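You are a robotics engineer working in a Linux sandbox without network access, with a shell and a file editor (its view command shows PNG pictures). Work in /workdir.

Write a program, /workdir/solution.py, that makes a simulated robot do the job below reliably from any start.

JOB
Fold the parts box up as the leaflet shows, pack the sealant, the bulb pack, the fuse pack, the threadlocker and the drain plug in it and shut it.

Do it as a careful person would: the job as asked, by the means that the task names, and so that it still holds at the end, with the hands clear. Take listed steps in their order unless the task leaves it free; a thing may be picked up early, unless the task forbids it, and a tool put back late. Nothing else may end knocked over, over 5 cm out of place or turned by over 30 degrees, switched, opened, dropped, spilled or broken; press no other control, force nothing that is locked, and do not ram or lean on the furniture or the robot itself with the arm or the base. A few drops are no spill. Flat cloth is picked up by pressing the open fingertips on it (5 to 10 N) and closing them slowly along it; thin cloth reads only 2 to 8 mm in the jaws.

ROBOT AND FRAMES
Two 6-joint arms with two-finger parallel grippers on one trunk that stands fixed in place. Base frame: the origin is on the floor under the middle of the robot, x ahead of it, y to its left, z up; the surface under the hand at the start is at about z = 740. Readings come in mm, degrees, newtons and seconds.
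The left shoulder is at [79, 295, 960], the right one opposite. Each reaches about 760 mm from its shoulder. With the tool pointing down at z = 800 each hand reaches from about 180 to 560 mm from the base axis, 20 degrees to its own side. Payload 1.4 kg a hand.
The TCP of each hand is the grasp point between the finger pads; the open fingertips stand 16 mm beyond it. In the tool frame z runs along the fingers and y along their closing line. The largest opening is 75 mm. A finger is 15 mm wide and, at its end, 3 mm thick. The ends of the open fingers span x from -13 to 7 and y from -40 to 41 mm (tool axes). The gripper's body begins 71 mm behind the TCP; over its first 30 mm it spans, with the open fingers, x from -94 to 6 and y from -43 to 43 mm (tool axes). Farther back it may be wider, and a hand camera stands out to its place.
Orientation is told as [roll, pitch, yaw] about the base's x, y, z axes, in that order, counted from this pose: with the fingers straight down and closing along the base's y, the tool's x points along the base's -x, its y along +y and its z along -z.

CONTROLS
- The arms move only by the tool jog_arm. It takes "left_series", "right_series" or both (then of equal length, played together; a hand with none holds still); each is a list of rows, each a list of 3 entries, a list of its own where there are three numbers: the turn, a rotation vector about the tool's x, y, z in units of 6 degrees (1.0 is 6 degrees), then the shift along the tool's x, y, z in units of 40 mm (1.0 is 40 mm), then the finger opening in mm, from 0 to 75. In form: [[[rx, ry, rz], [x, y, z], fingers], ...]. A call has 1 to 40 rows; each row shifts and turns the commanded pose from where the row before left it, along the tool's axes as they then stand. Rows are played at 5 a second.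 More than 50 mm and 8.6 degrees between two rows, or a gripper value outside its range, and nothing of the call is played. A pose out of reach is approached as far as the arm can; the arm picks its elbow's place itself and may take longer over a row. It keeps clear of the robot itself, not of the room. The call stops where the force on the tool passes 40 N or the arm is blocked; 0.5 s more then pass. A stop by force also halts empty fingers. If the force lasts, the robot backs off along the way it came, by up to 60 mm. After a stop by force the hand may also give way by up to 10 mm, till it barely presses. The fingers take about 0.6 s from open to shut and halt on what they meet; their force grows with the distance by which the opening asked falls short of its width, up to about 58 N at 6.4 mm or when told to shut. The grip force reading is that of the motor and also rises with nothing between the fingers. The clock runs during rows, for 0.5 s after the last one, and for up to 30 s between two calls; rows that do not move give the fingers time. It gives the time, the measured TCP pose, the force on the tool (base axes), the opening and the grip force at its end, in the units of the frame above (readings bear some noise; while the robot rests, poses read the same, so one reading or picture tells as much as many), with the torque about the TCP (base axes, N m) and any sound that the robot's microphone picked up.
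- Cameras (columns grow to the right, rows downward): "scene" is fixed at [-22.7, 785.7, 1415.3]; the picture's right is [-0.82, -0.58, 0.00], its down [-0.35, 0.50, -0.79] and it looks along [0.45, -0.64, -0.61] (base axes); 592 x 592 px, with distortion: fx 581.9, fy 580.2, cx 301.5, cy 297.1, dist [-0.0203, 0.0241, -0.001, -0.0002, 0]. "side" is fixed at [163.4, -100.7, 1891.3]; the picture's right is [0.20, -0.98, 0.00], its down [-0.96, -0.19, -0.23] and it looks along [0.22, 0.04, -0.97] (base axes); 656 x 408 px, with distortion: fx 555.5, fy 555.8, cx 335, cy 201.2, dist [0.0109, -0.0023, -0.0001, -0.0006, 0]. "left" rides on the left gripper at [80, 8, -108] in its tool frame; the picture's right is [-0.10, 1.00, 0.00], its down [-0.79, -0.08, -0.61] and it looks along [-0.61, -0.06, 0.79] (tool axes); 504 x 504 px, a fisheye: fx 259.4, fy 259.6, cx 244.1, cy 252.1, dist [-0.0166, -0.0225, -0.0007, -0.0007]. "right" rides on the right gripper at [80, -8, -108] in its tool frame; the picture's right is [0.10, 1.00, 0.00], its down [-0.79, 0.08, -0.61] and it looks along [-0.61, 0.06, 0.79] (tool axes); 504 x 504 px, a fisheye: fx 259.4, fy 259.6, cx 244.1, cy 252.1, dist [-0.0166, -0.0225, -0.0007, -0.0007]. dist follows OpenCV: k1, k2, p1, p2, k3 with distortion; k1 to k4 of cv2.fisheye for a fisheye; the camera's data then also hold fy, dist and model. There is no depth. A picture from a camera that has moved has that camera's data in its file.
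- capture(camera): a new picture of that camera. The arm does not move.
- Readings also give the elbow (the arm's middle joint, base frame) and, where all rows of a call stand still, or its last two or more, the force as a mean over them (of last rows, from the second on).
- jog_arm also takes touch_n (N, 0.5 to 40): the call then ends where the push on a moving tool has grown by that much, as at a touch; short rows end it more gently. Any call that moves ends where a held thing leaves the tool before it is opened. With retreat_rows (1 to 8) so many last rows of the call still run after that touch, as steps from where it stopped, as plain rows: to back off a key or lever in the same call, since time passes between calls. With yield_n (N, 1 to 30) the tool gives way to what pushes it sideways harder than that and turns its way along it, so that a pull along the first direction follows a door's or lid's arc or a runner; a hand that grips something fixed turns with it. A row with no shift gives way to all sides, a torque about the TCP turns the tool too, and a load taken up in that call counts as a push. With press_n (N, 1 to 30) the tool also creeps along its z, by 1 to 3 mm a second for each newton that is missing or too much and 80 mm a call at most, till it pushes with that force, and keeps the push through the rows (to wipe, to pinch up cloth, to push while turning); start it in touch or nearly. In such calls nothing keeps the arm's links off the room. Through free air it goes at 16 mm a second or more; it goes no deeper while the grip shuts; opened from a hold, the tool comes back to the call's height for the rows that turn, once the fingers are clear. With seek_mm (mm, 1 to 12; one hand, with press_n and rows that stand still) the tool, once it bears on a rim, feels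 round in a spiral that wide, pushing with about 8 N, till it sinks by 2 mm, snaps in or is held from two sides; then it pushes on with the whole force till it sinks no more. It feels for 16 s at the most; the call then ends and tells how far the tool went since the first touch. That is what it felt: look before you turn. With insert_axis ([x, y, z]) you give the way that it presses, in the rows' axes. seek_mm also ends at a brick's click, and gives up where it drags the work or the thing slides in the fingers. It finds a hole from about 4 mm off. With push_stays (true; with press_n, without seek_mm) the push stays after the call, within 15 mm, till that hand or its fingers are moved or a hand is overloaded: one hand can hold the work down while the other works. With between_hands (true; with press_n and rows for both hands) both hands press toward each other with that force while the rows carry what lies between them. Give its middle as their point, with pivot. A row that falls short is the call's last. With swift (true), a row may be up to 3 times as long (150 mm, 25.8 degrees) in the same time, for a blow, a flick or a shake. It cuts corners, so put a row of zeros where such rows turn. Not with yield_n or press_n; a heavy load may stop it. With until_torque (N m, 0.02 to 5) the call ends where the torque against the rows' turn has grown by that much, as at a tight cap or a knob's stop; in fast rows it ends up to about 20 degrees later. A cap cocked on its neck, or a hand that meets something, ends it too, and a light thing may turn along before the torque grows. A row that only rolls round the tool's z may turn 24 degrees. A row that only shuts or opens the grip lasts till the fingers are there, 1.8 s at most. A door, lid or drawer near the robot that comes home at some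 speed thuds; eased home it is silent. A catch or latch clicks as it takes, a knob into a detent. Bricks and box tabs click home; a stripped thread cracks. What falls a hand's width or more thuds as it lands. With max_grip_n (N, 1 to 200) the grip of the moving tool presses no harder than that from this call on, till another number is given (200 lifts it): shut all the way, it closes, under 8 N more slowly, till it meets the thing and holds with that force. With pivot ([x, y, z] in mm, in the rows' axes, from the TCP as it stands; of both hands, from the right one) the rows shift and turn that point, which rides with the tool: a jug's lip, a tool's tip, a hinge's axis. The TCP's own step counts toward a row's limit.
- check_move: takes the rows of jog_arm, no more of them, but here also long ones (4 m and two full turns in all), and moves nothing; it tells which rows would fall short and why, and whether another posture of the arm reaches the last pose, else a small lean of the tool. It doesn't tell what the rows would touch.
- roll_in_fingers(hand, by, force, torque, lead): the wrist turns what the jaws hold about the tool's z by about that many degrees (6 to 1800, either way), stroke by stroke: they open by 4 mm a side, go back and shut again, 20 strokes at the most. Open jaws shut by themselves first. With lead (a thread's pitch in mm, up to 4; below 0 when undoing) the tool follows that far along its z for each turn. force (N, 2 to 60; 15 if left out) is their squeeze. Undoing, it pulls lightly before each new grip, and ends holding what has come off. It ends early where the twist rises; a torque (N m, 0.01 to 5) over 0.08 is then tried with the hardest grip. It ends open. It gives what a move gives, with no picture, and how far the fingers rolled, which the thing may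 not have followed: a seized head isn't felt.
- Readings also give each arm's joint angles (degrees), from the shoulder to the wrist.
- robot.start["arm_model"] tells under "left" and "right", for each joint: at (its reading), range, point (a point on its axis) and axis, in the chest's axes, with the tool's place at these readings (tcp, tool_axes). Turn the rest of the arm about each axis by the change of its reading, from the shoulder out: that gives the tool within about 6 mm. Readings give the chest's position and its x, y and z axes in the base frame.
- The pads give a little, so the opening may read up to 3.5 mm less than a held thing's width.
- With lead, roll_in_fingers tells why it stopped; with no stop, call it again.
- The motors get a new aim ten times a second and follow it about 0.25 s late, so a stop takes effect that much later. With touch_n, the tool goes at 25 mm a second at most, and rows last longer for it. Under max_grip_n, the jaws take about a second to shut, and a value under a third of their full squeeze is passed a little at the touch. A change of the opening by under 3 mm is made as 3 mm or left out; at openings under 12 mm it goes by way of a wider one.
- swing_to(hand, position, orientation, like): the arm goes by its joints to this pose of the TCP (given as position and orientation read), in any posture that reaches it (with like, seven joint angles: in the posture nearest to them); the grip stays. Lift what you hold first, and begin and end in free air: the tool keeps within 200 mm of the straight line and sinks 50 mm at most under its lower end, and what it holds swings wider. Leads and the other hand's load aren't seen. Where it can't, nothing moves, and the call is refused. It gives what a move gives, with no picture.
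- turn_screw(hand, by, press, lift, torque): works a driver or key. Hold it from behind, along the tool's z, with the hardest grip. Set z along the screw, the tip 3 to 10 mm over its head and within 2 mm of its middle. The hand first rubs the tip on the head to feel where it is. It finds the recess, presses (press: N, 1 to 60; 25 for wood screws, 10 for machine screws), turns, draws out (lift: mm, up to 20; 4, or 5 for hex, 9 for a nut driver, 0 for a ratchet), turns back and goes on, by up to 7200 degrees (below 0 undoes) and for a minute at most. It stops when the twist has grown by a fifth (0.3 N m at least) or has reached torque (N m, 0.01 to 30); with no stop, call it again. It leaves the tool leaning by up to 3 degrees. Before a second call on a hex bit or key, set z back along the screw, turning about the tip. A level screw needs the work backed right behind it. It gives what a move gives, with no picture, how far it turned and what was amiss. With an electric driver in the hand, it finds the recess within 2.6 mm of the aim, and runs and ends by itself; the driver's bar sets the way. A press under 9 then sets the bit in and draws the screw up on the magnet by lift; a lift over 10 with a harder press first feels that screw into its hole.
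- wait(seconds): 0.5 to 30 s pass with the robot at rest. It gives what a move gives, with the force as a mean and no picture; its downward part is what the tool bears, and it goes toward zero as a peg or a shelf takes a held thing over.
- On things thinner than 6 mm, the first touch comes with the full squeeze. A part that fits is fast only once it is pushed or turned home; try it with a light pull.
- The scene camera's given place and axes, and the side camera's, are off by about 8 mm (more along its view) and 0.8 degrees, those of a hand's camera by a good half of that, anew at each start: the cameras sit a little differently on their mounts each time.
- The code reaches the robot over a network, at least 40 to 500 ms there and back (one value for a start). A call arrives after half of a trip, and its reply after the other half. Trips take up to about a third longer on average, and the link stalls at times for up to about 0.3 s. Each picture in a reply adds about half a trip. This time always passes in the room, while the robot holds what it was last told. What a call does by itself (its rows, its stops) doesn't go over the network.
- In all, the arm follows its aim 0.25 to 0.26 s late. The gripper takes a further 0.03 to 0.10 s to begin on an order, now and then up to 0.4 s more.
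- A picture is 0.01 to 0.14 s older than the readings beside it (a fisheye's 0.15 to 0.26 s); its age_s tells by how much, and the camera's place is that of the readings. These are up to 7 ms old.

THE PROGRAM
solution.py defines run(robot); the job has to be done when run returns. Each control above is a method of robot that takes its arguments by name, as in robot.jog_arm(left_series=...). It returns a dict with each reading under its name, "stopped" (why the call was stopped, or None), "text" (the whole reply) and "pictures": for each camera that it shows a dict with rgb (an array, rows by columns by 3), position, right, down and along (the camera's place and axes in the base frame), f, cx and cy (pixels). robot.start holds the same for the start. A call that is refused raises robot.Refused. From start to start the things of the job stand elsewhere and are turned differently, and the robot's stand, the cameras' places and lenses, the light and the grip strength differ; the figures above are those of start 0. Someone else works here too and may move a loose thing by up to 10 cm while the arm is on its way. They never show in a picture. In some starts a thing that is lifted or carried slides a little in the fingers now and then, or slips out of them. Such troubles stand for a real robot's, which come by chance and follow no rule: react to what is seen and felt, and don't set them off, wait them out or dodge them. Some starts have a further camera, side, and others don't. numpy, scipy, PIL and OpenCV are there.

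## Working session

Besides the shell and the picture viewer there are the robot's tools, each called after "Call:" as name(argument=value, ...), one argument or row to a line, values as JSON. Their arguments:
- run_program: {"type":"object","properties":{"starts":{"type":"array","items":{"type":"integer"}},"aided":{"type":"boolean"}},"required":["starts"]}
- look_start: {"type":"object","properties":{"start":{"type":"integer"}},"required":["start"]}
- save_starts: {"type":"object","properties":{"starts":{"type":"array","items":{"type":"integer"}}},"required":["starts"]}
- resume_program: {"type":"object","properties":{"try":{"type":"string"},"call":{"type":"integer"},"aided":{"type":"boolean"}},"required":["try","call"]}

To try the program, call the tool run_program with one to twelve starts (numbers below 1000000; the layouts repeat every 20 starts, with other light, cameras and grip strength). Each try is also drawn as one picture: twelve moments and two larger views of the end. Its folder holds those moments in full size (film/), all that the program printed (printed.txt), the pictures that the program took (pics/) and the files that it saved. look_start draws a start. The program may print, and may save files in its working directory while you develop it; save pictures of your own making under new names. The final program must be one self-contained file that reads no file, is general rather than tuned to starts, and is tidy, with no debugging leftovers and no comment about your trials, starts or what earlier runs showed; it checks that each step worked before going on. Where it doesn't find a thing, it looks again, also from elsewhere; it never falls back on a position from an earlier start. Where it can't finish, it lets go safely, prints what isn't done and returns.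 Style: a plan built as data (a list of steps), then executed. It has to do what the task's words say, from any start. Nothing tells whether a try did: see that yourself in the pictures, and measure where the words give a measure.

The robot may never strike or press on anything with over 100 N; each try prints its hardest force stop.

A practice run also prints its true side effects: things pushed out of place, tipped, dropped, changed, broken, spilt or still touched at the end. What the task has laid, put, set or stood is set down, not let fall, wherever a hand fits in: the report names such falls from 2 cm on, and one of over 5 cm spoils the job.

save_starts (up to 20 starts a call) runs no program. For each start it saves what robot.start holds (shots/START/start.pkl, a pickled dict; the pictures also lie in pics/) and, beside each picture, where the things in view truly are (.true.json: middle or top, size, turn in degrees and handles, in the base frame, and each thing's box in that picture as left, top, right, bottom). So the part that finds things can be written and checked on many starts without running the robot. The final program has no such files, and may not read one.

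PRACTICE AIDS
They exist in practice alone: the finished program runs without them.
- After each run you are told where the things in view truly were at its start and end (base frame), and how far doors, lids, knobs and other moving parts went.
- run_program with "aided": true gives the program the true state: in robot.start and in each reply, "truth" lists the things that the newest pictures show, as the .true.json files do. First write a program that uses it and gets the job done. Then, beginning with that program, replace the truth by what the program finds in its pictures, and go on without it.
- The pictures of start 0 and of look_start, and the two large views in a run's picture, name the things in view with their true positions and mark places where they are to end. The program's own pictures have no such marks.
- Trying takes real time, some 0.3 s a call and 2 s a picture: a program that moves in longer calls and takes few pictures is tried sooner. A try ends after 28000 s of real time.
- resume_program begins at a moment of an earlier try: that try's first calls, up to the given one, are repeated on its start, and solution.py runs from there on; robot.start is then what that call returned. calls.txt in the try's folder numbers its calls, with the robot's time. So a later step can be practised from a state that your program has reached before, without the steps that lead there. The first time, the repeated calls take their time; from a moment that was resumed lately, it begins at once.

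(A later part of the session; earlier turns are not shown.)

```bash
cd /workdir/dev && cat > e_tmp.py <<'EOF'
from ed import *
# things: prior
sub('p3','''def fit_thing(kind, views, near):
    """How well the thing fits near that point, from 0 to 1, and its pose there."""
''','''def fit_thing(kind, views, near, yaw=None):
    """How well the thing fits near that point (and heading, if one is given), from 0 to 1, and its pose there."""
''')
sub('p3','< 12 + kind.length / 5','< 14 + kind.length / 5 * (yaw is None)')
sub('p3','''    pose = frame(None, (*near[:2], TABLE))
    if kind.length > kind.width:
''','''    pose = frame(rz(yaw or 0), (*near[:2], TABLE))
    if kind.length > kind.width and yaw is None:
''')
cut('p5','        quality, pose = search_thing(','        if quality > 0.35:','''        quality, pose = search_thing(KINDS[name], views, grid, taken)
        if name in self.things:                         # most likely it still lies as it did
            known = self.things[name]
            staying = fit_thing(KINDS[name], views, apply(known, -KINDS[name].grip * X), heading(known))
            quality, pose = staying if staying[0] > max(0.35, 0.75 * quality) else (quality, pose)
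''')
# viewpoints
cut('p5','    def look_down_on_box','    def measure','''    def look_down_on_box(self, arm, choice=0):
        """Brings the hand to the first, or a later, of the places over the box that are clear."""
        x, y = np.clip(self.box.pose[:2, 3] * (1, arm.side), (330, -40), (410, 150))
        top = placed(self.box.frames(), RIM_PANEL, RIM_POINT)[:, 2].max() - TABLE
        poses = [looking(arm, x + ahead, y + aside, max(height, top + 40), *lean) for ahead, aside, height, *lean in OVER_BOX]
        poses.sort(key=lambda pose: -min(0, arm.reach(pose)[1] - 2, *self.room(arm, arm.reach(pose)[0], 14)))
        self.travel(arm, Way(poses[choice], 14), still=2)

''')
sub('p5','UNSEEN = [','OVER_BOX = [(0, 20, 160, -70, 15, 0), (10, 110, 200, -25, 5, 0), (-20, 220, 170, -50, 20, 0), (-20, 300, 170, -60, 25, 0)]\nUNSEEN = [')
sub('p5','''        for aside in (False, True):
            self.look_down_on_box(arm, aside)''','''        for choice in (0, 1):
            self.look_down_on_box(arm, choice)''')
# fold_over look, ears, station
sub('p6','dwell, roll=0, opening=56):','dwell, roll=0, opening=56, look_from=16):')
sub('p6','tip(16, radius), tip(16, length + 25), step=14','tip(16, radius), tip(16, length + 25), tip(look_from, length + 30), step=14')
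sub('p8','wing("far"),','wing("far", look_from=-45),');sub('p8','(-60, 120)','(-60, 100)')
cut('p6','        while first < rest + 70','        wide, lean = ','''        def ease(first):
            return min(8, *(self.bench.leeway(arm, turned(angle, 0, first=first).pose, 50) for angle in (rest, first)))

        first = max(np.arange(rest, rest + 70, 3), key=ease)
''')
sub('p6','''        rest = first = self.box.angles[f"{side} {end} ear"]

        def turned(angle, opening, height=0, lean=88):
''','''        rest = self.box.angles[f"{side} {end} ear"]

        def turned(angle, opening, height=0, lean=88, first=-90):
            """Up to the angle `first` the fingers only push the ear, and the hand does not turn with it."""
''')
sub('p6','turned(rest, wide, 55, lean))','turned(rest, wide, 55, lean, first))');sub('p6','turned(rest, wide, 0, lean),','turned(rest, wide, 0, lean, first),')
sub('p6','wide * (1 - share) + 13 * share)','wide * (1 - share) + 13 * share, first=first)')
sub('p6','+ 104, 378, 390)','+ 102, 374, 390)')
# packing
cut('p7','SLOTS = ','WORK_ROOM','''SLOTS = {"sealant": (-13, 53, 0), "bulb pack": (6, -21, 90), "fuse pack": (-49, -20, 0),
         "threadlocker": (55, 5, 90), "drain plug": (-46, 19, 90)}
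''')
sub('p7','min(least, 2 * gap + 2,','min(least, gap + 6,')
sub('p7','''        over = shifted(hand, (self.above(known) + 15) * Z)
''','''        over = self.over(arm, hand, known)
''')
sub('p7','''    def opening(self''','''    def over(self, arm, hand, pose):
        """The hand's pose for a last look at a thing before it goes down to it."""
        return shifted(hand, max(self.above(pose) + 15, TABLE + 125 - (hand @ arm.camera)[2, 3]) * Z)

    def opening(self''')
sub('p7','min(self.bench.leeway(arm, shifted(hand, rise * Z), opening) for rise in (0, self.above(pose) + 15))','min(self.bench.leeway(arm, each, opening) for each in (hand, self.over(arm, hand, pose)))')
cut('p7','    def draw_nearer','    def set_aside','''    def draw_nearer(self, name):
        """Hooks the fingertips behind a thing that can't be gripped where it lies, and draws it over the table."""
        pose, bench, kind = self.things[name], self.bench, KINDS[name]
        arm = bench.arms["left" if pose[1, 3] > 0 else "right"]
        handy, opening = vec(420, 380 * arm.side, TABLE), kind.length / 3
        outward = math.degrees(math.atan2(*(pose[:3, 3] - handy)[1::-1]))

        def behind(yaw, pitch):
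            for far in range(10, 100, 2):
                hand = hand_pose(pose[:3, 3] + rz(yaw) @ vec(far, 0, kind.height - 10), yaw, pitch, at=HEEL)
                tips = np.c_[apply(hand, [HEEL + Y * opening / 2, HEEL - Y * opening / 2]), (0, 0)]
                if gap_to_block(tips, *thing_block(name, pose)) > 10:
                    return hand

        def worth(hand, shift):
            poses = (hand, self.over(arm, hand, pose), shifted(hand, shift))
            balls = np.vstack([self.balls_of(name, shifted(pose, shift * share + 8 * Z)) for share in (0.25, 0.5, 0.75, 1)])
            room = min(8, *(bench.leeway(arm, each, opening) for each in poses), bench.gap_to_things(balls, name) / 2 + 3,
                       bench.gap_to_fixtures(balls), 3 * self.box.gap(balls), balls[:, 0].min() - bench.table_edge)
            return room - norm(pose[:3, 3] + shift - handy) / 20

        hands = [(yaw, behind(yaw, pitch)) for yaw in outward + vec(0, -20, 20, -40, 40) for pitch in (18, 30, 40, 46, 50, 0, -20)]
        hand, shift = max(((hand, rz(yaw + aside) @ X * -far) for yaw, hand in hands for aside in (0, -15, 15)
                           for far in (50, 100, 150)), key=lambda draw: worth(*draw))
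        hand = self.go_over(arm, name, hand)
        if hand is not None:
            bench.move(arm, Way(shifted(hand, 25 * Z), opening), step=15)
            bench.move(arm, Way(hand), Way(hand, None, -1.5 * Z, HEEL), step=5)
            bench.move(arm, Way(shifted(hand, shift), None, unit(shift) - Z, HEEL), step=7)
            bench.move(arm, Way(self.over(arm, arm.aim, pose)), step=12, still=2)
            self.things[name] = shifted(self.things[name], shift - 10 * unit(shift))
            self.look_for(arm, name)

''')
d='/workdir/dev/dj.py'
sub(d,'''{q[0][0]:.2f}"''','''{q[0][0]:.2f}"''')
EOF
python e_tmp.py; cat > dry4.py <<'EOF'
"""packing only, all layouts"""
from dry2 import *
import dry2
keep=[s for s in PLAN if isinstance(s,Chore)]
def folded(job):
    job.bench.box.angles.update(LOCKED|{'far back ear':87,'near back ear':87,'far wing':98,'near wing':98,'flap':64});job.bench.box.pose=shifted(job.bench.box.pose,vec(8,6,0))
Job.folded=folded
dry2.PLAN=keep[:2]+[Chore('x','folded')]+keep[2:]
for st in sys.argv[1:]: dry(int(st))
EOF
(python dry4.py 0 1 2 3 4 5 6 7 8 9 > /tmp/a.txt 2>&1 &  python dry4.py 10 11 12 13 14 15 16 17 18 19 > /tmp/b.txt 2>&1; wait); cat /tmp/a.txt /tmp/b.txt | grep -v "carry .... . 18 0\|robot" | grep -v "tight.*: (\(1[0-9]\|[5-9]\)," | cut -c1-100 | tr -s ' ' | tr '\n' ';' | sed 's/; *==/\n==/g'
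```

```text
== 0 station [374, -38]; draw thre [590, 493] [557, 409]; carry bulb r -24 0 [217, -377] -> [320, -415]
== 1 station [374, -38]
== 2 station [374, -38]; carry fuse r 36 0 [648, -480] -> [560, -475]
== 3 station [374, -38]; tight right go_over 1740 {'stand': (-5, ''), 'joint': (4, [-13, 65, 33, 33, 81, -8])}; draw fuse [684, -387] [544, -383]; carry thre l 12 0 [241, 340] -> [320, 430]
== 4 station [374, -38]
== 5 station [374, -38]; TROUBLE 3 pack the sealant the right arm does not reach [ 768. -241. 857.] [('pack', 1837), ('set; carry fuse r 36 -8 [652, -153] -> [560, -385]; TROUBLE 6 pack the threadlocker the left arm does not reach [747. 467. 857.] [('pack', 1837), ('se
== 6 station [374, -38]; carry fuse r 24 0 [615, -315] -> [333, -52]; carry seal r 0 0 [280, -279] -> [335, -385]; tight left slide_to_station 1282 {'plate': (-6, '')}; tight left slide_to_station 1282 {'plate': (-6, '')}; tight left slide_to_station 1292 {'plate': (-6, '')}
== 7 station [374, -38]; draw fuse [643, -234] [526, -311]; carry thre l -12 0 [249, 352] -> [305, 460]
== 8 station [374, -38]; carry seal r 30 0 [592, -437] -> [369, 21]; carry fuse r -6 0 [224, -457] -> [333, -52]; carry thre l -30 8 [210, 302] -> [320, 430]
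== 9 station [346, -38]; carry fuse r 6 0 [449, -467] -> [305, -52]
== 10 station [374, -38]; TROUBLE 5 pack the fuse pack the right arm does not reach [ 727. -475. 857.] [('pack', 1837), ('s; carry drai l 36 0 [670, 329] -> [336, -13]
== 11 station [374, -38]; carry seal r 42 0 [704, -301] -> [369, 21]; carry fuse r 24 0 [591, -386] -> [333, -52]; carry thre l 12 0 [322, 341] -> [320, 430]
== 12 station [374, -38]; carry seal r 6 0 [238, -336] -> [305, -505]
== 13 station [374, -38]; carry bulb r 30 0 [632, -450] -> [388, -53]
== 14 station [374, -38]
== 15 station [374, -38]; draw bulb [693, -339] [555, -360]; carry seal r 0 0 [285, -258] -> [290, -475]
== 16 station [370, -38]
== 17 station [336, -38]; carry fuse r 6 0 [357, -486] -> [295, -52]
== 18 station [390, 38]; draw fuse [667, -386] [527, -383]; draw thre [652, 362] [513, 373]; carry drai l 24 0 [594, 447] -> [352, 25]
== 19 station [374, -38]; carry drai l 36 0 [683, 219] -> [336, -13];
```

```bash
cd /workdir/dev && python - <<'EOF'
from dry3 import *
i,job=load('074_start5',379);b=job.bench;a=b.arms['right']
for spin in (0,45,90):
  for z in (12,24,70,130):
    row=[]
    for p in (40,46,50,54,58,64,70):
        best=0
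        for r in range(600,800,4):
            P=hand_pose((79+r,-295,740+z),0,p,at=HEEL);P=about(apply(P,HEEL),P[:3,2],spin)@P
            q,m=a.reach(P)
            if m>2: best=r;B=a.balls_at(q,30);low=(B[:,2]-B[:,3])[FINGER_BALL_COUNT:].min()-740
        row.append(f'{p}:{best}/{low:.0f}')
    print(spin,z,*row)
EOF
sed -n '/^def joints_for/,/^def jacobian/p' ../src/p1*.py; sed -n '/^def hand_pose/,/^$/p' ../src/p1*.py
```

```text
0 12 40:628/44 46:652/28 50:668/17 54:680/6 58:692/-5 64:708/-21 70:720/-38
0 24 40:628/56 46:652/40 50:668/29 54:680/18 58:692/7 64:708/-9 70:724/-26
0 70 40:624/102 46:648/86 50:664/75 54:680/64 58:692/53 64:712/37 70:728/20
0 130 40:612/162 46:636/146 50:656/135 54:672/124 58:688/113 64:708/97 70:724/80
45 12 40:640/54 46:660/41 50:676/31 54:688/21 58:700/11 64:712/-5 70:724/-21
45 24 40:640/66 46:660/53 50:676/43 54:688/33 58:700/23 64:712/7 70:724/-9
45 70 40:636/112 46:660/99 50:672/89 54:688/79 58:700/69 64:716/53 70:728/37
45 130 40:624/172 46:648/159 50:664/149 54:680/139 58:696/129 64:716/113 70:728/97
90 12 40:664/42 46:684/33 50:696/27 54:704/21 58:712/15 64:724/5 70:728/-5
90 24 40:664/54 46:684/45 50:696/39 54:708/33 58:716/27 64:724/17 70:728/7
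90 70 40:664/100 46:684/91 50:696/85 54:708/79 58:720/73 64:728/63 70:736/53
90 130 40:656/160 46:680/151 50:692/145 54:704/139 58:716/133 64:732/123 70:744/113
def joints_for(side, T):
    """The joint angles for a tool pose, and how far they stay from their ends (below 0: too far)."""
    R = T[:3, :3]
    cuff = T[:3, 3] - R @ vec(HAND_OFFSET, 0, HAND) - vec(60, 300 * side, 960)
    swing = math.degrees(math.atan2(cuff[1], cuff[0]))
    local = rz(-swing) @ R
    aside = math.degrees(math.asin(min(1.0, max(-1.0, local[1, 2]))))
    pitch = math.degrees(math.atan2(local[0, 2], local[2, 2])) % 360
    rest = (ry(pitch) @ rx(-aside)).T @ local
    c, s = cos_sin(pitch)
    out, up = math.hypot(cuff[0], cuff[1]) - 20 - WRIST * s, cuff[2] - WRIST * c
    bend = (out * out + up * up - UPPER_ARM ** 2 - FOREARM ** 2) / (2 * UPPER_ARM * FOREARM)
    bend = math.acos(min(1.0, max(-1.0, bend)))
    lift = math.degrees(math.atan2(out, up)
                        - math.atan2(FOREARM * math.sin(bend), UPPER_ARM + FOREARM * math.cos(bend)))
    elbow = math.degrees(bend) + ELBOW_BEND
    q = vec(-side * swing, lift, elbow, pitch - lift - elbow, 90 + side * aside, -side * heading(rest))
    stretch = math.degrees(bend) - 15 - max(0.0, math.hypot(out, up) - UPPER_ARM - FOREARM)
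    return q, min((q - JOINT_RANGE[:, 0]).min(), (JOINT_RANGE[:, 1] - q).min(), stretch)


def jacobian(side, q, at):
def hand_pose(point, yaw=0.0, pitch=0.0, roll=0.0, at=fingertip()):
    """The pose that puts the tool's point `at` on `point`.
```

```bash
cd /workdir/dev && sed -n '/^\[23\]/,$p' ../runs/074_start3/notes.txt | head -12; python lg.py 074_start3 390 396 | cut -c1-130 | grep -v cap; cat > e_tmp.py <<'EOF'
from ed import *
cut('p7','    def draw_nearer','    def set_aside','''    def hooks(self, name, yaws):
        """Ways to put the fingertips behind a thing. A hand that is spun onto its side reaches the farthest."""
        pose, kind = self.things[name], KINDS[name]
        leans = [(pitch, 0) for pitch in (18, 30, 40, 46, 0, -20)] + [(pitch, spin) for pitch in (48, 53, 57) for spin in (80, -80)]
        for yaw, (pitch, spin) in itertools.product(yaws, leans):
            opening = 4 if spin else kind.length / 3
            points = (pose[:3, 3] + rz(yaw) @ vec(far, 0, kind.height - 9) for far in itertools.count(10, 2))
            point = next(point for point in points if gap_to_block(
                beads(point - rz(yaw) @ Y * opening / 2, point + rz(yaw) @ Y * opening / 2, 3, 10), *thing_block(name, pose)) > 0)
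            hand = hand_pose(point, yaw, pitch, at=HEEL)
            yield yaw, Way(about(point, hand[:3, 2], spin) @ hand, opening)

    def draw_nearer(self, name):
        """Draws a thing that can't be gripped where it lies over the table."""
        pose, bench = self.things[name], self.bench
        arm = bench.arms["left" if pose[1, 3] > 0 else "right"]
        handy = vec(420, 380 * arm.side, TABLE)

        def worth(hook, shift):
            poses = (hook.pose, self.over(arm, hook.pose, pose), shifted(hook.pose, shift))
            balls = np.vstack([self.balls_of(name, shifted(pose, shift * share + 8 * Z)) for share in (0.25, 0.5, 0.75, 1)])
            room = min(0, bench.gap_to_things(balls, name) - 10, 3 * bench.gap_to_fixtures(balls) - 30, 6 * self.box.gap(balls) - 20)
            reach = min(6, *(bench.leeway(arm, each, hook.opening) for each in poses))
            return 20 * reach + 3 * room - norm(pose[:3, 3] + shift - handy)

        outward = math.degrees(math.atan2(*(pose[:3, 3] - handy)[1::-1]))
        hook, shift = max(((hook, rz(yaw + aside) @ X * -far) for yaw, hook in self.hooks(name, outward + vec(0, -20, 20, -40, 40))
                           for aside in (0, -15, 15) for far in (50, 100, 150)), key=lambda draw: worth(*draw))
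        hand = self.go_over(arm, name, hook.pose)
        if hand is not None:
            bench.move(arm, Way(shifted(hand, 30 * Z), hook.opening), step=15, still=1)
            bench.move(arm, Way(hand), Way(hand, None, -1.5 * Z, HEEL), step=5)
            bench.move(arm, Way(shifted(hand, shift), None, unit(shift) - Z, HEEL), step=7)
            bench.move(arm, Way(self.over(arm, arm.aim, pose)), step=12, still=2)
            self.things[name] = shifted(self.things[name], shift - 10 * unit(shift))
            self.look_for(arm, name)

''')
sub('p1','import math\n','import itertools\nimport math\n')
EOF
python e_tmp.py; (python dry4.py 3 5  > /tmp/a.txt 2>&1 &  python dry4.py 10 18 > /tmp/b.txt 2>&1; wait); cat /tmp/a.txt /tmp/b.txt | grep -v "carry .... . 18 0" | cut -c1-130 | tr -s ' ' | tr '\n' ';' | sed 's/; *==/\n==/g'
```

```text
[23] @388 t970 pack the fuse pack [389, -28] 1
  #390 fuse 0.51 at [684, -390] e[0, -4] 3
  #395 fuse 0.72 at [688, -389] e[4, -1] 1
  #397 fuse 0.49 at [685, -387] e[1, 1] 3
  #402 fuse 0.72 at [689, -390] e[5, -2] 1
  #404 fuse 0.50 at [685, -388] e[1, 0] 3
  #409 fuse 0.72 at [689, -389] e[4, -1] 0
  #411 fuse 0.49 at [685, -387] e[0, 1] 0
  #416 fuse 0.72 at [689, -390] e[4, -2] 0
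  #418 fuse 0.49 at [685, -388] e[0, 0] 2
  #423 fuse 0.72 at [689, -390] e[4, -2] 3
  #425 fuse 0.49 at [686, -388] e[1, 0] 3
391 draw_nearer:1785 r 3 [ 289.3 -361.5   31.5] [ 293.6 -370.7   31.5] miss [-1, 0, -1] F [-11, 4, 1] w 10.1 0.1   
392 draw_nearer:1786 r 5 [ 289.  -362.7   20.3] [ 293.3 -371.9   20.4] miss [-1, -1, -2] F [-1, 0, 7] w 10.1 0.1   
393 draw_nearer:1787 r 11 [ 221.5 -346.9    3.7] [ 226.  -356.2    3.4] miss [-9, 6, -19] F [7, -1, 2] w 10.3 0.7   
394 draw_nearer:1788 r 9 [ 229.5 -350.    58.1] [ 233.9 -359.1   58. ] miss [-2, 3, -4] F [0, 1, -3] w 10.1 0.1   
396 go_over:1726 r 10 [ 283.5 -330.2   69.8] [ 310.2 -400.1   69.7] miss [0, 0, -2] F [-2, 1, 0] w 74.8 0.2   
== 3 station [374, -38]; draw fuse [684, -387] [544, -383]; robot 250 cpu 17
== 5 station [374, -38]; draw seal [748, -242] [619, -296]; carry seal r 30 8 [619, -296] -> [369, 21]; carry fuse r 36 -8 [652, -153] -> [560, -385]; tight left go_over 1741 {'stand': (-5, '')}; tight left draw_nearer 1811 {'stand': (2, '')}; tight left draw_nearer 1812 {'stand': (2, '')}; draw thre [728, 461] [590, 486]; draw thre [590, 486] [471, 412]; robot 310 cpu 27
== 10 station [374, -38]; draw fuse [702, -467] [568, -426]; carry fuse r 24 0 [568, -426] -> [333, -52]; tight right carry 1766 {'plate': (12, '')}; tight right carry 1772 {'plate': (12, '')}; tight right carry 1773 {'plate': (12, '')}; carry drai l 36 0 [670, 329] -> [336, -13]; robot 219 cpu 11
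== 18 station [390, 38]; draw fuse [667, -386] [527, -383]; draw thre [652, 362] [513, 373]; carry drai l 24 0 [594, 447] -> [352, 25]; robot 246 cpu 16;
```

```bash
cd /workdir && ls src dev && wc -l src/*.py && cat solution.py && cat dev/mk.py && cat dev/dj.py
```

```text
dev:
__pycache__
an1.py
an2.py
an3.py
an4.py
an5.py
an6.py
an7.py
an8.py
bot.py
cal1.py
cal2.py
cal3.py
cal4.py
cal5.py
cal6.py
cal7.py
cal_0.pk
cal_0.pkl
cal_1.pk
cal_1.pkl
cal_10.pk
cal_10.pkl
cal_14.pk
cal_14.pkl
cal_16.pk
cal_16.pkl
cal_17.pk
cal_17.pkl
cal_18.pk
cal_18.pkl
cal_2.pk
cal_2.pkl
cal_3.pk
cal_3.pkl
cal_4.pk
cal_4.pkl
cal_5.pk
cal_5.pkl
cal_9.pk
cal_9.pkl
close1.py
col.py
cv1.py
design.py
dj.py
dry.py
dry2.py
dry3.py
dry4.py
e_tmp.py
ed.py
ex1.py
ex2.py
f1.py
feas.py
fit1.pkl
fr1.py
full1.py
gr1.py
inbox.py
it1.py
it2.py
it3.py
kin.py
lay.py
leaf.py
lg.py
lib.py
mk.py
mos.py
notable.py
p6_old.py
proto.py
re1.py
show.py
sl1.py
st1.py
st2.py
stand_0.pk
stand_1.pk
stand_10.pk
stand_14.pk
stand_16.pk
stand_17.pk
stand_18.pk
stand_2.pk
stand_3.pk
stand_4.pk
stand_5.pk
stand_9.pk
survey_run.py
t1.py
te1.py
tr.py
vt.py

src:
p1_geometry.py
p2_box.py
p3_vision.py
p45_calib.py
p4_motion.py
p5_bench.py
p6_fold.py
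p7_pack.py
p8_plan.py
   212 src/p1_geometry.py
   110 src/p2_box.py
   438 src/p3_vision.py
    51 src/p45_calib.py
   175 src/p4_motion.py
   227 src/p5_bench.py
   405 src/p6_fold.py
   230 src/p7_pack.py
   186 src/p8_plan.py
  2034 total
import sys; sys.path.insert(0,'/workdir/dev')
from dj import *
def run(robot): dev_run(robot)
import glob
def source(): return ''.join(open(f).read() for f in sorted(glob.glob('/workdir/src/p*.py')))
"""development wrapper: logs, truth comparison, resume, dry runs"""
from lib import *
import glob,copy,traceback,time,builtins
import lib
NOTES=[]
def note(*a): NOTES.append(' '.join(str(x) for x in a))
def r1(v): return np.round(v).astype(int).tolist() if np.ndim(v) else int(round(v))
class Tap2(Tap):
    def __init__(s,r): super().__init__(r);s.truth={};s.fresh={};s.base=0;s.clock=0
    def __getattr__(s,n):
        def f(**k):
            r=getattr(s.r,n)(**k);s.clock=r.get('clock',s.clock)
            q={a:b for a,b in r.items() if a!='text'}
            if n=='capture':
                q['pictures']={c:dict(p,rgb=cv2.imencode('.jpg',p['rgb'],[1,97,cv2.IMWRITE_JPEG_SAMPLING_FACTOR,cv2.IMWRITE_JPEG_SAMPLING_FACTOR_444])[1]) for c,p in r['pictures'].items()}
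                s.fresh={t['name']:t for t in r.get('truth',[])};s.truth.update(s.fresh)
            fr=[f'{f.name}:{f.lineno}' for f in traceback.extract_stack() if f.name not in('move','travel','f','play','track','<module>')][-1]
            s.log.append((n,dict(k,at=fr,extra=s.extra() if s.extra else None),q))
            if r.get('heard'): note('   SOUND',s.n,r['heard'])
            if r.get('stopped'): note('   STOP',s.n,fr,r['stopped'][:150])
            return r
        return f
    @property
    def n(s): return s.base+len(s.log)-1
def sees(self,view,states,f=Bench.sees_box):
    tap=self.hands.robot;fits=[];fb=lib.fit_creases
    lib.fit_creases=lambda *a,**k:fits.append(fb(*a,**k)) or fits[-1]
    before=Box(self.box.pose,dict(self.box.angles))
    spans={n:v for s in states for n,v in s.items() if np.ndim(v)}
    try: ok=f(self,view,states)
    finally: lib.fit_creases=fb
    if len(fits)>1: note('     scores',[r1(edge_score(x.box,view)) for x in fits]);fits.sort(key=lambda x:edge_score(x.box,view))
    F=fits[-1];T=Box(self.box.pose);got=truth_into(T,tap.fresh.values());e=F.box.pose[:2,3]-T.pose[:2,3]
    tap.log[-1][1].update(before=before,spans=spans,states=states,after=F.box,ok=ok)
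    bad=[n for n in got if n in spans or abs(got[n]-F.box.angles[n])>5 and abs(F.box.angles[n]-before.angles[n])>3]
    if spans or not ok or bad or norm(e)>3.5:
        note(f"  #{tap.n} {'ok' if ok else 'NO'} {F.found}/{F.share:.2f}",*(['e',r1(e)] if norm(e)>2.5 else []),*[f"{short(n)}{F.box.angles[n]:.0f}"+(f"({got[n]:.0f})" if n in got else '')+(f"~{F.doubt[n]:.0f}" if F.doubt.get(n,0)>3 else '') for n in HINGED if n in spans or n in bad])
    return ok
def spot(self,name,views,grid,f=Bench.spot):
    tap=self.hands.robot;q=[];st=lib.search_thing
    lib.search_thing=lambda *a,**k:q.append(st(*a,**k)) or q[-1]
    try: ok=f(self,name,views,grid)
    finally: lib.search_thing=st
    t=tap.truth.get(name);o=f"  #{tap.n} {name[:4]} {q[0][0]:.2f}"
    if ok:
        P=self.things[name];o+=f" at {r1(P[:2,3])}"
        if t: o+=f" e{r1(P[:2,3]-apply(frame(rz(t['yaw']),t['centre']),(KINDS[name].grip,0,0))[:2])} {wrapped(heading(P)-t['yaw'],180) if name!='drain plug' else 0:.0f}"
    elif t: o+=f" MISSED {r1(t['centre'])}"
    if len(views)<3 or not ok: note(o)
    return ok
class DJ(Job):
    def attempt(s,step):
        tap=s.bench.hands.robot;i=PLAN.index(step)
        if not isinstance(tap.r,Fake):
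            s.bench.hands.robot=None;hold=s.hold;s.hold=[k for k,v in vars(lib).items() if v is hold and k.isupper()][0] if hold else None
            s.states=None;st=pickle.dumps(s);s.bench.hands.robot=tap;s.hold=hold;STATES[tap.n]=(i,st)
        b=s.bench.box
        note(f"[{i}] @{tap.n} t{tap.clock:.0f} {step.title}",*([r1(b.pose[:2,3]),r1(wrapped(heading(b.pose),180))] if b else []))
        ok=super().attempt(step)
        if step.title=='look round' and ok: note('  stand',r1(s.bench.fixtures[0].pose[:2,3]) if s.bench.fixtures[0].pose is not None else None,'edge',s.bench.table_edge,'station',r1(s.folder.station[:2,3]),{n[:4]:r1(p[:2,3]) for n,p in s.bench.things.items()})
        if not ok: note('  FAILED');FAILS.append(i)
        return ok
STATES={};FAILS=[]
def dev_run(robot,stop=None,resume=None,plan=None,finish=True):
    Bench.sees_box=sees;Bench.spot=spot;tap=Tap2(robot);index=0
    lib.print=lambda *a:note('  !',*a)
    if resume:
        run,call=resume;index,st=pickle.load(open(glob.glob(f'/workdir/runs/{run}')[0]+'/states.pkl','rb'))[call];job=pickle.loads(st);job.bench.hands.robot=tap
        job.hold=getattr(lib,job.hold) if job.hold else None;tap.base=call
    else: job=DJ(tap)
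    b=job.bench
    tap.extra=lambda:dict(arms={h:{k:getattr(a,k) for k in('sent','aim','lean','errors','read','width','opening','told_camera')} for h,a in b.arms.items()},box=b.box and Box(b.box.pose.copy(),dict(b.box.angles)),things=dict(b.things))
    left=None
    try:
        left=job.work(PLAN[:stop],index) if plan is None else plan(job)
        if finish: job.finish()
    except Exception: note(traceback.format_exc()[-900:]);print(NOTES[-1])
    finally:
        open('notes.txt','w').write('\n'.join(NOTES)+'\n');pickle.dump((tap.base,tap.log),open('log2.pkl','wb'));pickle.dump(STATES,open('states.pkl','wb'))
        print('fails',FAILS,'left',left and left[0].title,'t',round(tap.clock))
```

```bash
cd /workdir && cat src/p7_pack.py src/p8_plan.py
```

```text
# ---------------------------------------------------------------- moving the things

# Each thing's place on the box's floor: x, y and the way its length points.
SLOTS = {"sealant": (-13, 53, 0), "bulb pack": (6, -21, 90), "fuse pack": (-49, -20, 0),
         "threadlocker": (55, 5, 90), "drain plug": (-46, 19, 90)}
WORK_ROOM = corners_of((-190, -310, 0), (190, 430, 0))  # what the hands need round the box, in its frame
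PAD = vec(-1, 0, 8)
LIFT, USUAL_PITCH = 34, 18
Carry = namedtuple("Carry", "arm pitch roll pick place")


class Packer:
    """Picks the things up and sets them down, out of the way or in the box."""

    def __init__(self, bench, station):
        self.bench, self.box, self.things, self.station = bench, bench.box, bench.things, station

    def slot(self, name):
        x, y, yaw = SLOTS[name]
        return self.box.tool_pose(frame(rz(yaw), (x, y, CARD)))

    def in_box(self, pose):
        return (abs(apply(inverse(self.box.pose), pose[:3, 3])[:2]) < (99, 78)).all()

    def above(self, pose):
        """How high a thing is lifted from there."""
        return 2 * LIFT if self.in_box(pose) else LIFT

    def over(self, arm, hand, pose):
        """The hand's pose for a last look at a thing before it goes down to it."""
        return shifted(hand, max(self.above(pose) + 15, TABLE + 125 - (hand @ arm.camera)[2, 3]) * Z)

    def opening(self, name, pose):
        return KINDS[name].width + (9 if self.in_box(pose) else 24)

    # ---- choosing how to hold a thing

    def grip(self, arm, name, pose, pitch, roll):
        """The hand's pose on a thing, from the side that leaves it the most room, and how much that is."""
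        kind, opening, idle = KINDS[name], self.opening(name, pose), self.bench.hands.other(arm)
        parked = idle.balls_at(idle.joints(looking(idle, *PARKED)), 14)
        c, s = cos_sin(pitch)
        height = 3.5 + 8 * c + 7 * abs(s) + abs(cos_sin(roll)[1]) * opening / 2

        def ease(hand):
            least = min(self.bench.leeway(arm, each, opening) for each in (hand, self.over(arm, hand, pose)))
            if least < -20:
                return least
            balls = arm.balls_at(arm.reach(hand)[0], opening)
            gap = min(self.box.gap(balls[:HAND_BALL_COUNT]), self.bench.gap_to_things(balls[:HAND_BALL_COUNT], name))
            return min(least, gap + 6, gap_to_balls(balls, parked) - 25)

        yaws = range(0, 360, 180 if kind.length > kind.width else 30)
        return max(((ease(hand), hand) for hand in (pose @ hand_pose(height * Z, yaw, pitch, roll, PAD) for yaw in yaws)),
                   key=lambda grip: grip[0])

    def picks(self, name):
        """All ways to pick a thing up: what each costs, the room it leaves, and the beginning of a carry."""
        picks = []
        for arm in self.bench.arms.values():
            for pitch in range(-30, 55, 6):
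                for roll in (0, -8, 8):
                    ease, hand = self.grip(arm, name, self.things[name], pitch, roll)
                    cost = abs(pitch - USUAL_PITCH) / 12 + abs(roll) / 2 + (arm.side * hand[1, 3] < 0)
                    picks.append((cost, ease, Carry(arm, pitch, roll, hand, None)))
        return [pick for pick in picks if pick[1] > 0]

    def best_carry(self, name, picks, goal):
        """The best of the picks with which the thing can also be set down at the goal, or None."""
        best, chosen = -np.inf, None
        for cost, ease, carry in sorted(picks, key=lambda pick: pick[0]):
            if min(8, ease) - cost > best:
                there, hand = self.grip(carry.arm, name, goal, carry.pitch, carry.roll)
                if there > 0 and min(8, ease, there) - cost > best:
                    best, chosen = min(8, ease, there) - cost, carry._replace(place=hand)
        return chosen

    def gap_to_work(self, name, pose):
        """How far a thing lies from where the blank is, will be slid and will be folded."""
        blank = apply(self.box.pose, RIM_POINT * 1.06)
        hull = cv2.convexHull(np.float32(np.vstack([blank, apply(self.station, WORK_ROOM)])[:, :2]))
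        corners = apply(pose, corners_of(*thing_block(name, pose)[:2]))
        return min(-cv2.pointPolygonTest(hull, tuple(corner[:2]), True) for corner in corners)

    def balls_of(self, name, pose):
        low, high, _ = thing_block(name, pose)
        ends = [vec(max(0, high[0] - 11), y, 0) for y in (11 - high[1], high[1] - 11)]
        return carried(np.vstack([beads(end * (-1, 1, 1) + 11 * Z, end + 11 * Z, 5, 11) for end in ends]), pose)

    def parking_places(self, name):
        """Free places off the work, handy to pick from, the nearest first."""
        here = self.things[name][:3, 3]
        points = [vec(x, y * side, TABLE) for x in range(int(max(290, self.bench.table_edge + 65)), 570, 15)
                  for y in range(340, 506, 15) for side in (1, -1)]
        for point in sorted(points, key=lambda point: norm(point - here)):
            arm = self.bench.arms["left" if point[1] > 0 else "right"]
            for yaw in (0, 25 * arm.side):
                pose = frame(rz(yaw), point)
                balls = self.balls_of(name, pose)
                if (self.gap_to_work(name, pose) > 8 and self.bench.gap_to_things(balls, name) > 26
                        and self.bench.gap_to_fixtures(balls) > 40 and self.grip(arm, name, pose, USUAL_PITCH, 0)[0] > 6):
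                    yield pose

    # ---- doing it

    def look_for(self, arm, name):
        """Finds a thing again: from where the hand is, from higher up, and then from all round."""
        bench, here = self.bench, self.things[name][:3, 3]
        near = Grid(here[:2] - 150, here[:2] + 150, 2.5)
        views = [view_of(bench.shoot(arm))]
        if bench.spot(name, views, near):
            return
        bench.go_to(arm, np.clip(here[0] - 30, 300, 420), np.clip(here[1] * arm.side, 60, 460), 190, 0, 25, 0)
        views.append(view_of(bench.shoot(arm)))
        if not (bench.spot(name, views[1:], near) or bench.spot(name, high_views(bench.tour(SECOND_TOUR)), FAR_TABLE)):
            raise Trouble(f"the {name} is not to be seen")

    def go_over(self, arm, name, hand):
        """Brings the hand over the thing and looks. Gives how the thing lies off the place where it was thought to be."""
        known = self.things[name]
        self.bench.go_to(self.bench.hands.other(arm), *PARKED)
        over = self.over(arm, hand, known)
        self.bench.travel(arm, Way(over, self.opening(name, known) + 12), still=2)
        self.look_for(arm, name)
        yaw = wrapped(heading(self.things[name]) - heading(known), 180) * (KINDS[name].length > KINDS[name].width)
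        self.things[name] = frame(rz(yaw) @ known[:3, :3], self.things[name][:3, 3])
        if norm(over - arm.aim) > 1 or norm(self.things[name] - known) > 12 or abs(yaw) > 12:
            return None
        return self.things[name] @ inverse(known) @ hand

    def carry(self, name, carry, goal):
        """Takes the thing to the goal. Tells whether it did: it may not have been where it was thought to be."""
        bench, arm, kind = self.bench, carry.arm, KINDS[name]
        pick = self.go_over(arm, name, carry.pick)
        if pick is None:
            return False
        start, wide = self.things[name], self.opening(name, self.things[name])
        trim = bench.hands.track(arm, [Way(shifted(pick, 24 * Z), wide)], step=15, times=2, within=2)
        bench.move(arm, Way(pick, trim=trim / 2), step=8)
        bench.move(arm, Way(pick, 0, trim=trim / 2), still=4, max_grip_n=10)
        self.check_grip(arm, name)
        arm.load = carried(self.balls_of(name, self.things.pop(name)), inverse(pick))
        try:
            bench.move(arm, Way(shifted(pick, self.above(start) * Z)), step=10)
            bench.travel(arm, Way(shifted(carry.place, self.above(goal) * Z)), step=25)
            self.check_grip(arm, name)
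            bench.move(arm, Way(shifted(carry.place, 20 * Z)), step=10)
            bench.move(arm, Way(carry.place, force=-1.5 * Z), step=5, still=1)
            self.check_grip(arm, name)
        finally:
            where = arm.pose @ inverse(pick) @ start
            self.things[name] = frame(rz(heading(where)), (*where[:2, 3], TABLE + CARD * self.in_box(where)))
        arm.load = NO_BALLS
        bench.move(arm, Way(carry.place, self.opening(name, goal)), still=2, max_grip_n=200)
        bench.move(arm, Way(shifted(carry.place, (self.above(goal) + 15) * Z)), step=15, still=2)
        return True

    @staticmethod
    def check_grip(arm, name):
        if not -9 < arm.width - KINDS[name].width < 4:
            raise Trouble(f"the {name} is not rightly in the fingers")

    def hooks(self, name, yaws):
        """Ways to put the fingertips behind a thing. A hand that is spun onto its side reaches the farthest."""
        pose, kind = self.things[name], KINDS[name]
        leans = [(pitch, 0) for pitch in (18, 30, 40, 46, 0, -20)] + [(pitch, spin) for pitch in (48, 53, 57) for spin in (80, -80)]
        for yaw, (pitch, spin) in itertools.product(yaws, leans):
            opening = 4 if spin else kind.length / 3
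            points = (pose[:3, 3] + rz(yaw) @ vec(far, 0, kind.height - 9) for far in itertools.count(10, 2))
            point = next(point for point in points if gap_to_block(
                beads(point - rz(yaw) @ Y * opening / 2, point + rz(yaw) @ Y * opening / 2, 3, 10), *thing_block(name, pose)) > 0)
            hand = hand_pose(point, yaw, pitch, at=HEEL)
            yield yaw, Way(about(point, hand[:3, 2], spin) @ hand, opening)

    def draw_nearer(self, name):
        """Draws a thing that can't be gripped where it lies over the table."""
        pose, bench = self.things[name], self.bench
        arm = bench.arms["left" if pose[1, 3] > 0 else "right"]
        handy = vec(420, 380 * arm.side, TABLE)

        def worth(hook, shift):
            poses = (hook.pose, self.over(arm, hook.pose, pose), shifted(hook.pose, shift))
            balls = np.vstack([self.balls_of(name, shifted(pose, shift * share + 8 * Z)) for share in (0.25, 0.5, 0.75, 1)])
            room = min(0, bench.gap_to_things(balls, name) - 10, 3 * bench.gap_to_fixtures(balls) - 30, 6 * self.box.gap(balls) - 20)
            reach = min(6, *(bench.leeway(arm, each, hook.opening) for each in poses))
            return 20 * reach + 3 * room - norm(pose[:3, 3] + shift - handy)

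        outward = math.degrees(math.atan2(*(pose[:3, 3] - handy)[1::-1]))
        hook, shift = max(((hook, rz(yaw + aside) @ X * -far) for yaw, hook in self.hooks(name, outward + vec(0, -20, 20, -40, 40))
                           for aside in (0, -15, 15) for far in (50, 100, 150)), key=lambda draw: worth(*draw))
        hand = self.go_over(arm, name, hook.pose)
        if hand is not None:
            bench.move(arm, Way(shifted(hand, 30 * Z), hook.opening), step=15, still=1)
            bench.move(arm, Way(hand), Way(hand, None, -1.5 * Z, HEEL), step=5)
            bench.move(arm, Way(shifted(hand, shift), None, unit(shift) - Z, HEEL), step=7)
            bench.move(arm, Way(self.over(arm, arm.aim, pose)), step=12, still=2)
            self.things[name] = shifted(self.things[name], shift - 10 * unit(shift))
            self.look_for(arm, name)

    def set_aside(self, name, picks):
        """Brings a thing a step nearer to a handy place."""
        for _, place in zip(range(12 * bool(picks)), self.parking_places(name)):
            if carry := self.best_carry(name, picks, place):
                if self.carry(name, carry, place):
                    self.look_for(carry.arm, name)
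                return
        self.draw_nearer(name)

    def in_the_way(self):
        return [name for name, pose in self.things.items() if not self.in_box(pose) and self.gap_to_work(name, pose) < 0]

    def make_room(self):
        """Sets aside what lies in the way of the folding."""
        for _ in range(12):
            options = [(name, self.picks(name)) for name in self.in_the_way()]
            if options:
                self.set_aside(*max(options, key=lambda option: len(option[1])))

    def pack(self, name):
        for _ in range(6):
            picks = self.picks(name)
            carry = self.best_carry(name, picks, self.slot(name))
            if not carry:
                self.set_aside(name, picks)
            elif self.carry(name, carry, self.slot(name)):
                self.bench.measure(carry.arm)
                return
        raise Trouble(f"the {name} does not come into the box")


# ---------------------------------------------------------------- the plan

# How the idle hand holds the box: what takes hold, what lets go, and the arguments of the former.
Hold = namedtuple("Hold", "take free how")
GRIPPING_FRONT = Hold(Folder.grip_front, Folder.ungrip_front, ())
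PRESSING_FRONT = Hold(Folder.press_front, Folder.free_front, ())
ON_FLOOR, ON_FRONT_WALL, ON_LID, BESIDE_WINGS, BESIDE_FLAP = (
    Hold(Folder.press_card, Folder.raise_hand, spot) for spot in ((0, 60), (-15, -124, 45), (0, 235), (0, 135, 30), (0, 158, 38)))

# A step of folding: `states` are those that the box may be in after it, `least` has the angles that its creases
# must then have kept, `station` names where the box is to lie, and `back` tells that it can undo the step before it.
Fold = namedtuple("Fold", "title action hand how hold states least station back", defaults=(None, False))
Chore = namedtuple("Chore", "title action how", defaults=((),))


def crack(hand, name, **how):
    return Fold(f"break the crease of the {name}", Folder.break_crease, hand, dict(how, name=name), None,
                [{name: (-2, 50)}], {name: 10}, "near" if "near" in name else "far")


def side(end, **how):
    name, ears = f"{end} side", {f"{end} {which} ear": (-70, 10) for which in ("front", "back")}
    how = dict(name=name, along=-55, yaw=90, pitch=38, peak=156, press=19, dwell=15, **how)
    return Fold(f"fold up the {name}", Folder.fold_over, "front", how, ON_FLOOR, [{name: (5, 125)} | ears], {name: 90}, end)


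def ear(hand, end, hold, peak, pitch=0):
    name = f"{end} {hand} ear"
    return Fold(f"turn in the {name}", Folder.fold_ear, hand, dict(side=end, end=hand, peak=peak, dwell=3, pitch=pitch), hold,
                [{name: (-60, 100)}], {name: 78})


def wing(end, **how):
    name = f"{end} wing"
    how = dict(name=name, along=25, yaw=-90, pitch=38, peak=162, press=15, dwell=1, **how)
    return Fold(f"fold up the {name}", Folder.fold_over, "back", how, BESIDE_WINGS, [{name: (5, 130)}], {name: 90}, end)


RAISED = [{"front wall": (0, 80), "inner wall": (0, 60)}]
ROLLED = [LOCKED, {"front wall": (35, 75), "inner wall": (50, 140)}]
SHUT = [{"back wall": 88, "lid": (68, 98), "flap": 88}, {"back wall": (30, 85), "lid": (0, 70), "flap": 70}]
PLAN = [
    Chore("look round", "look_round"),
    Chore("make room and bring the blank near", "settle"),
    crack("front", "inner wall", along=-20, yaw=0, pitch=15, angle=54),
    crack("front", "far side", along=-60, yaw=90, pitch=15),
    crack("back", "far wing", along=10, yaw=-90),
    crack("back", "flap", along=0, yaw=0),
    side("far"),
    crack("back", "near wing", along=10, yaw=-90, angle=42, inward=0.25),
    crack("front", "near side", along=-60, yaw=90, angle=42, inward=0.27),
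    side("near", opening=74, roll=3),
    ear("back", "far", ON_FRONT_WALL, 156, 15),
    ear("back", "near", ON_FRONT_WALL, 156),
    ear("front", "far", ON_LID, 152, 10),
    ear("front", "near", ON_LID, 152),
    Fold("raise the front wall", Folder.raise_front, "front", {}, ON_LID, RAISED, {"front wall": 35}),
    Fold("break the crease of the wall top", Folder.break_wall_top, "front", {}, ON_LID, RAISED, {"front wall": 35}),
    Fold("roll the inner wall over the ears", Folder.roll_front, "front", {}, ON_LID, ROLLED, {"front wall": 80, "inner wall": 160}),
    Fold("press the tabs home", Folder.press_tabs, "front", {}, ON_LID, ROLLED, {"front wall": 80, "inner wall": 160}, back=True),
    wing("near", opening=66),
    wing("far", look_from=-45),
    Fold("fold up the flap", Folder.fold_over, "back",
         dict(name="flap", along=0, yaw=0, pitch=15, peak=120, press=18, dwell=1, roll=-25, opening=30), BESIDE_FLAP,
         [{"flap": (5, 110)}], {"flap": 55}, "near"),
    *(Chore(f"pack the {name}", "pack", (name,)) for name in KINDS),
    Fold("lift the lid", Folder.lift_lid, "back", {}, GRIPPING_FRONT, [{"back wall": (0, 45)}], {"back wall": 7}),
    Fold("fold up the back wall", Folder.raise_back, "back", {}, GRIPPING_FRONT,
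         [{"back wall": (5, 85), "lid": (-10, 40)}], {"back wall": 28}),
    Fold("tuck the lid in", Folder.shut_lid, "back", {}, PRESSING_FRONT, SHUT, {"lid": 79}),
    Fold("press the lid home", Folder.press_lid, "back", {}, None, SHUT, {"lid": 89}, back=True),
]


class Job:
    """Works through a plan; each step is checked, and tried again if it did not do."""

    def __init__(self, robot):
        self.bench = Bench(robot)
        self.folder = self.packer = None
        self.holder, self.hold = None, None
        self.unmeasured = False                         # the box has been worked on but not seen since

    def look_round(self):
        self.bench.survey()
        self.folder = Folder(self.bench)
        self.packer = Packer(self.bench, self.folder.stations["near"])

    def settle(self):
        """Brings the box to its station."""
        self.let_go()
        self.packer.make_room()
        for _ in range(3):
            if self.folder.astray() > 5:
                self.folder.slide_to_station()
        if self.folder.astray() > 15:
            raise Trouble("the box does not come to its place")

    def pack(self, name):
        self.let_go()
        self.packer.pack(name)

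    def let_go(self):
        holder, hold = self.holder, self.hold
        self.holder, self.hold = None, None
        if hold:
            hold.free(self.folder, holder)

    def fold(self, step):
        arm = self.folder.arms[step.hand]
        idle = self.bench.hands.other(arm)
        if self.unmeasured:
            raise Trouble("it is not known how the box stands")
        self.folder.station = self.folder.stations.get(step.station, self.folder.station)
        if self.folder.astray() > 30 or step.station and not self.folder.at_station():
            self.settle()
        if (self.holder, self.hold) != (idle, step.hold):
            self.let_go()
            self.bench.go_to(arm if step.hold else idle, *PARKED)
            if step.hold:
                step.hold.take(self.folder, idle, *step.hold.how)
                self.holder, self.hold = idle, step.hold
        step.action(self.folder, arm, **step.how)

    def recover(self):
        """Frees both hands after something has gone wrong."""
        for arm in sorted(self.bench.arms.values(), key=lambda arm: arm is self.holder):
            try:
                self.let_go() if arm is self.holder else self.bench.back_off(arm)
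            except Trouble as trouble:
                print(f"The {arm.name} hand is not free yet: {trouble}.")

    def attempt(self, step):
        """Tries a step once and tells whether it is done."""
        try:
            self.fold(step) if isinstance(step, Fold) else getattr(self, step.action)(*step.how)
        except Trouble as trouble:
            print(f"While trying to {step.title}: {trouble}.")
            self.recover()
            if isinstance(step, Chore):
                return False
        return isinstance(step, Chore) or self.has_kept(step)

    def holds(self, step):
        return all(self.bench.box.angles[name] >= least for name, least in step.least.items())

    def has_kept(self, step):
        """Measures the creases of a step; if they fall short, once more from above."""
        arm, self.unmeasured = self.folder.arms[step.hand], True
        try:
            for again in (False, True):
                if again:
                    self.bench.look_down_on_box(arm)
                self.bench.measure(arm, step.states)
                self.unmeasured = False
                if self.holds(step):
                    return True
        except Trouble as trouble:
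            print(f"After trying to {step.title}: {trouble}.")
        return False

    def work(self, plan, index=0):
        """Gives the steps that could not be done."""
        failures = [0] * len(plan)
        while index < len(plan) and failures[index] < 4:
            if self.attempt(plan[index]):
                index += 1
            else:
                failures[index] += 1
                index -= getattr(plan[index], "back", False) and not self.holds(plan[index - 1])
        return plan[index:]

    def finish(self):
        self.recover()
        for arm in self.bench.arms.values():
            try:
                self.bench.go_to(arm, *PARKED)
            except Trouble as trouble:
                print(f"The {arm.name} hand stays where it is: {trouble}.")


def run(robot):
    job = Job(robot)
    left = job.work(PLAN)
    job.finish()
    print("Not done: " + "; ".join(step.title for step in left) if left else "The box is folded, packed and shut.")
```

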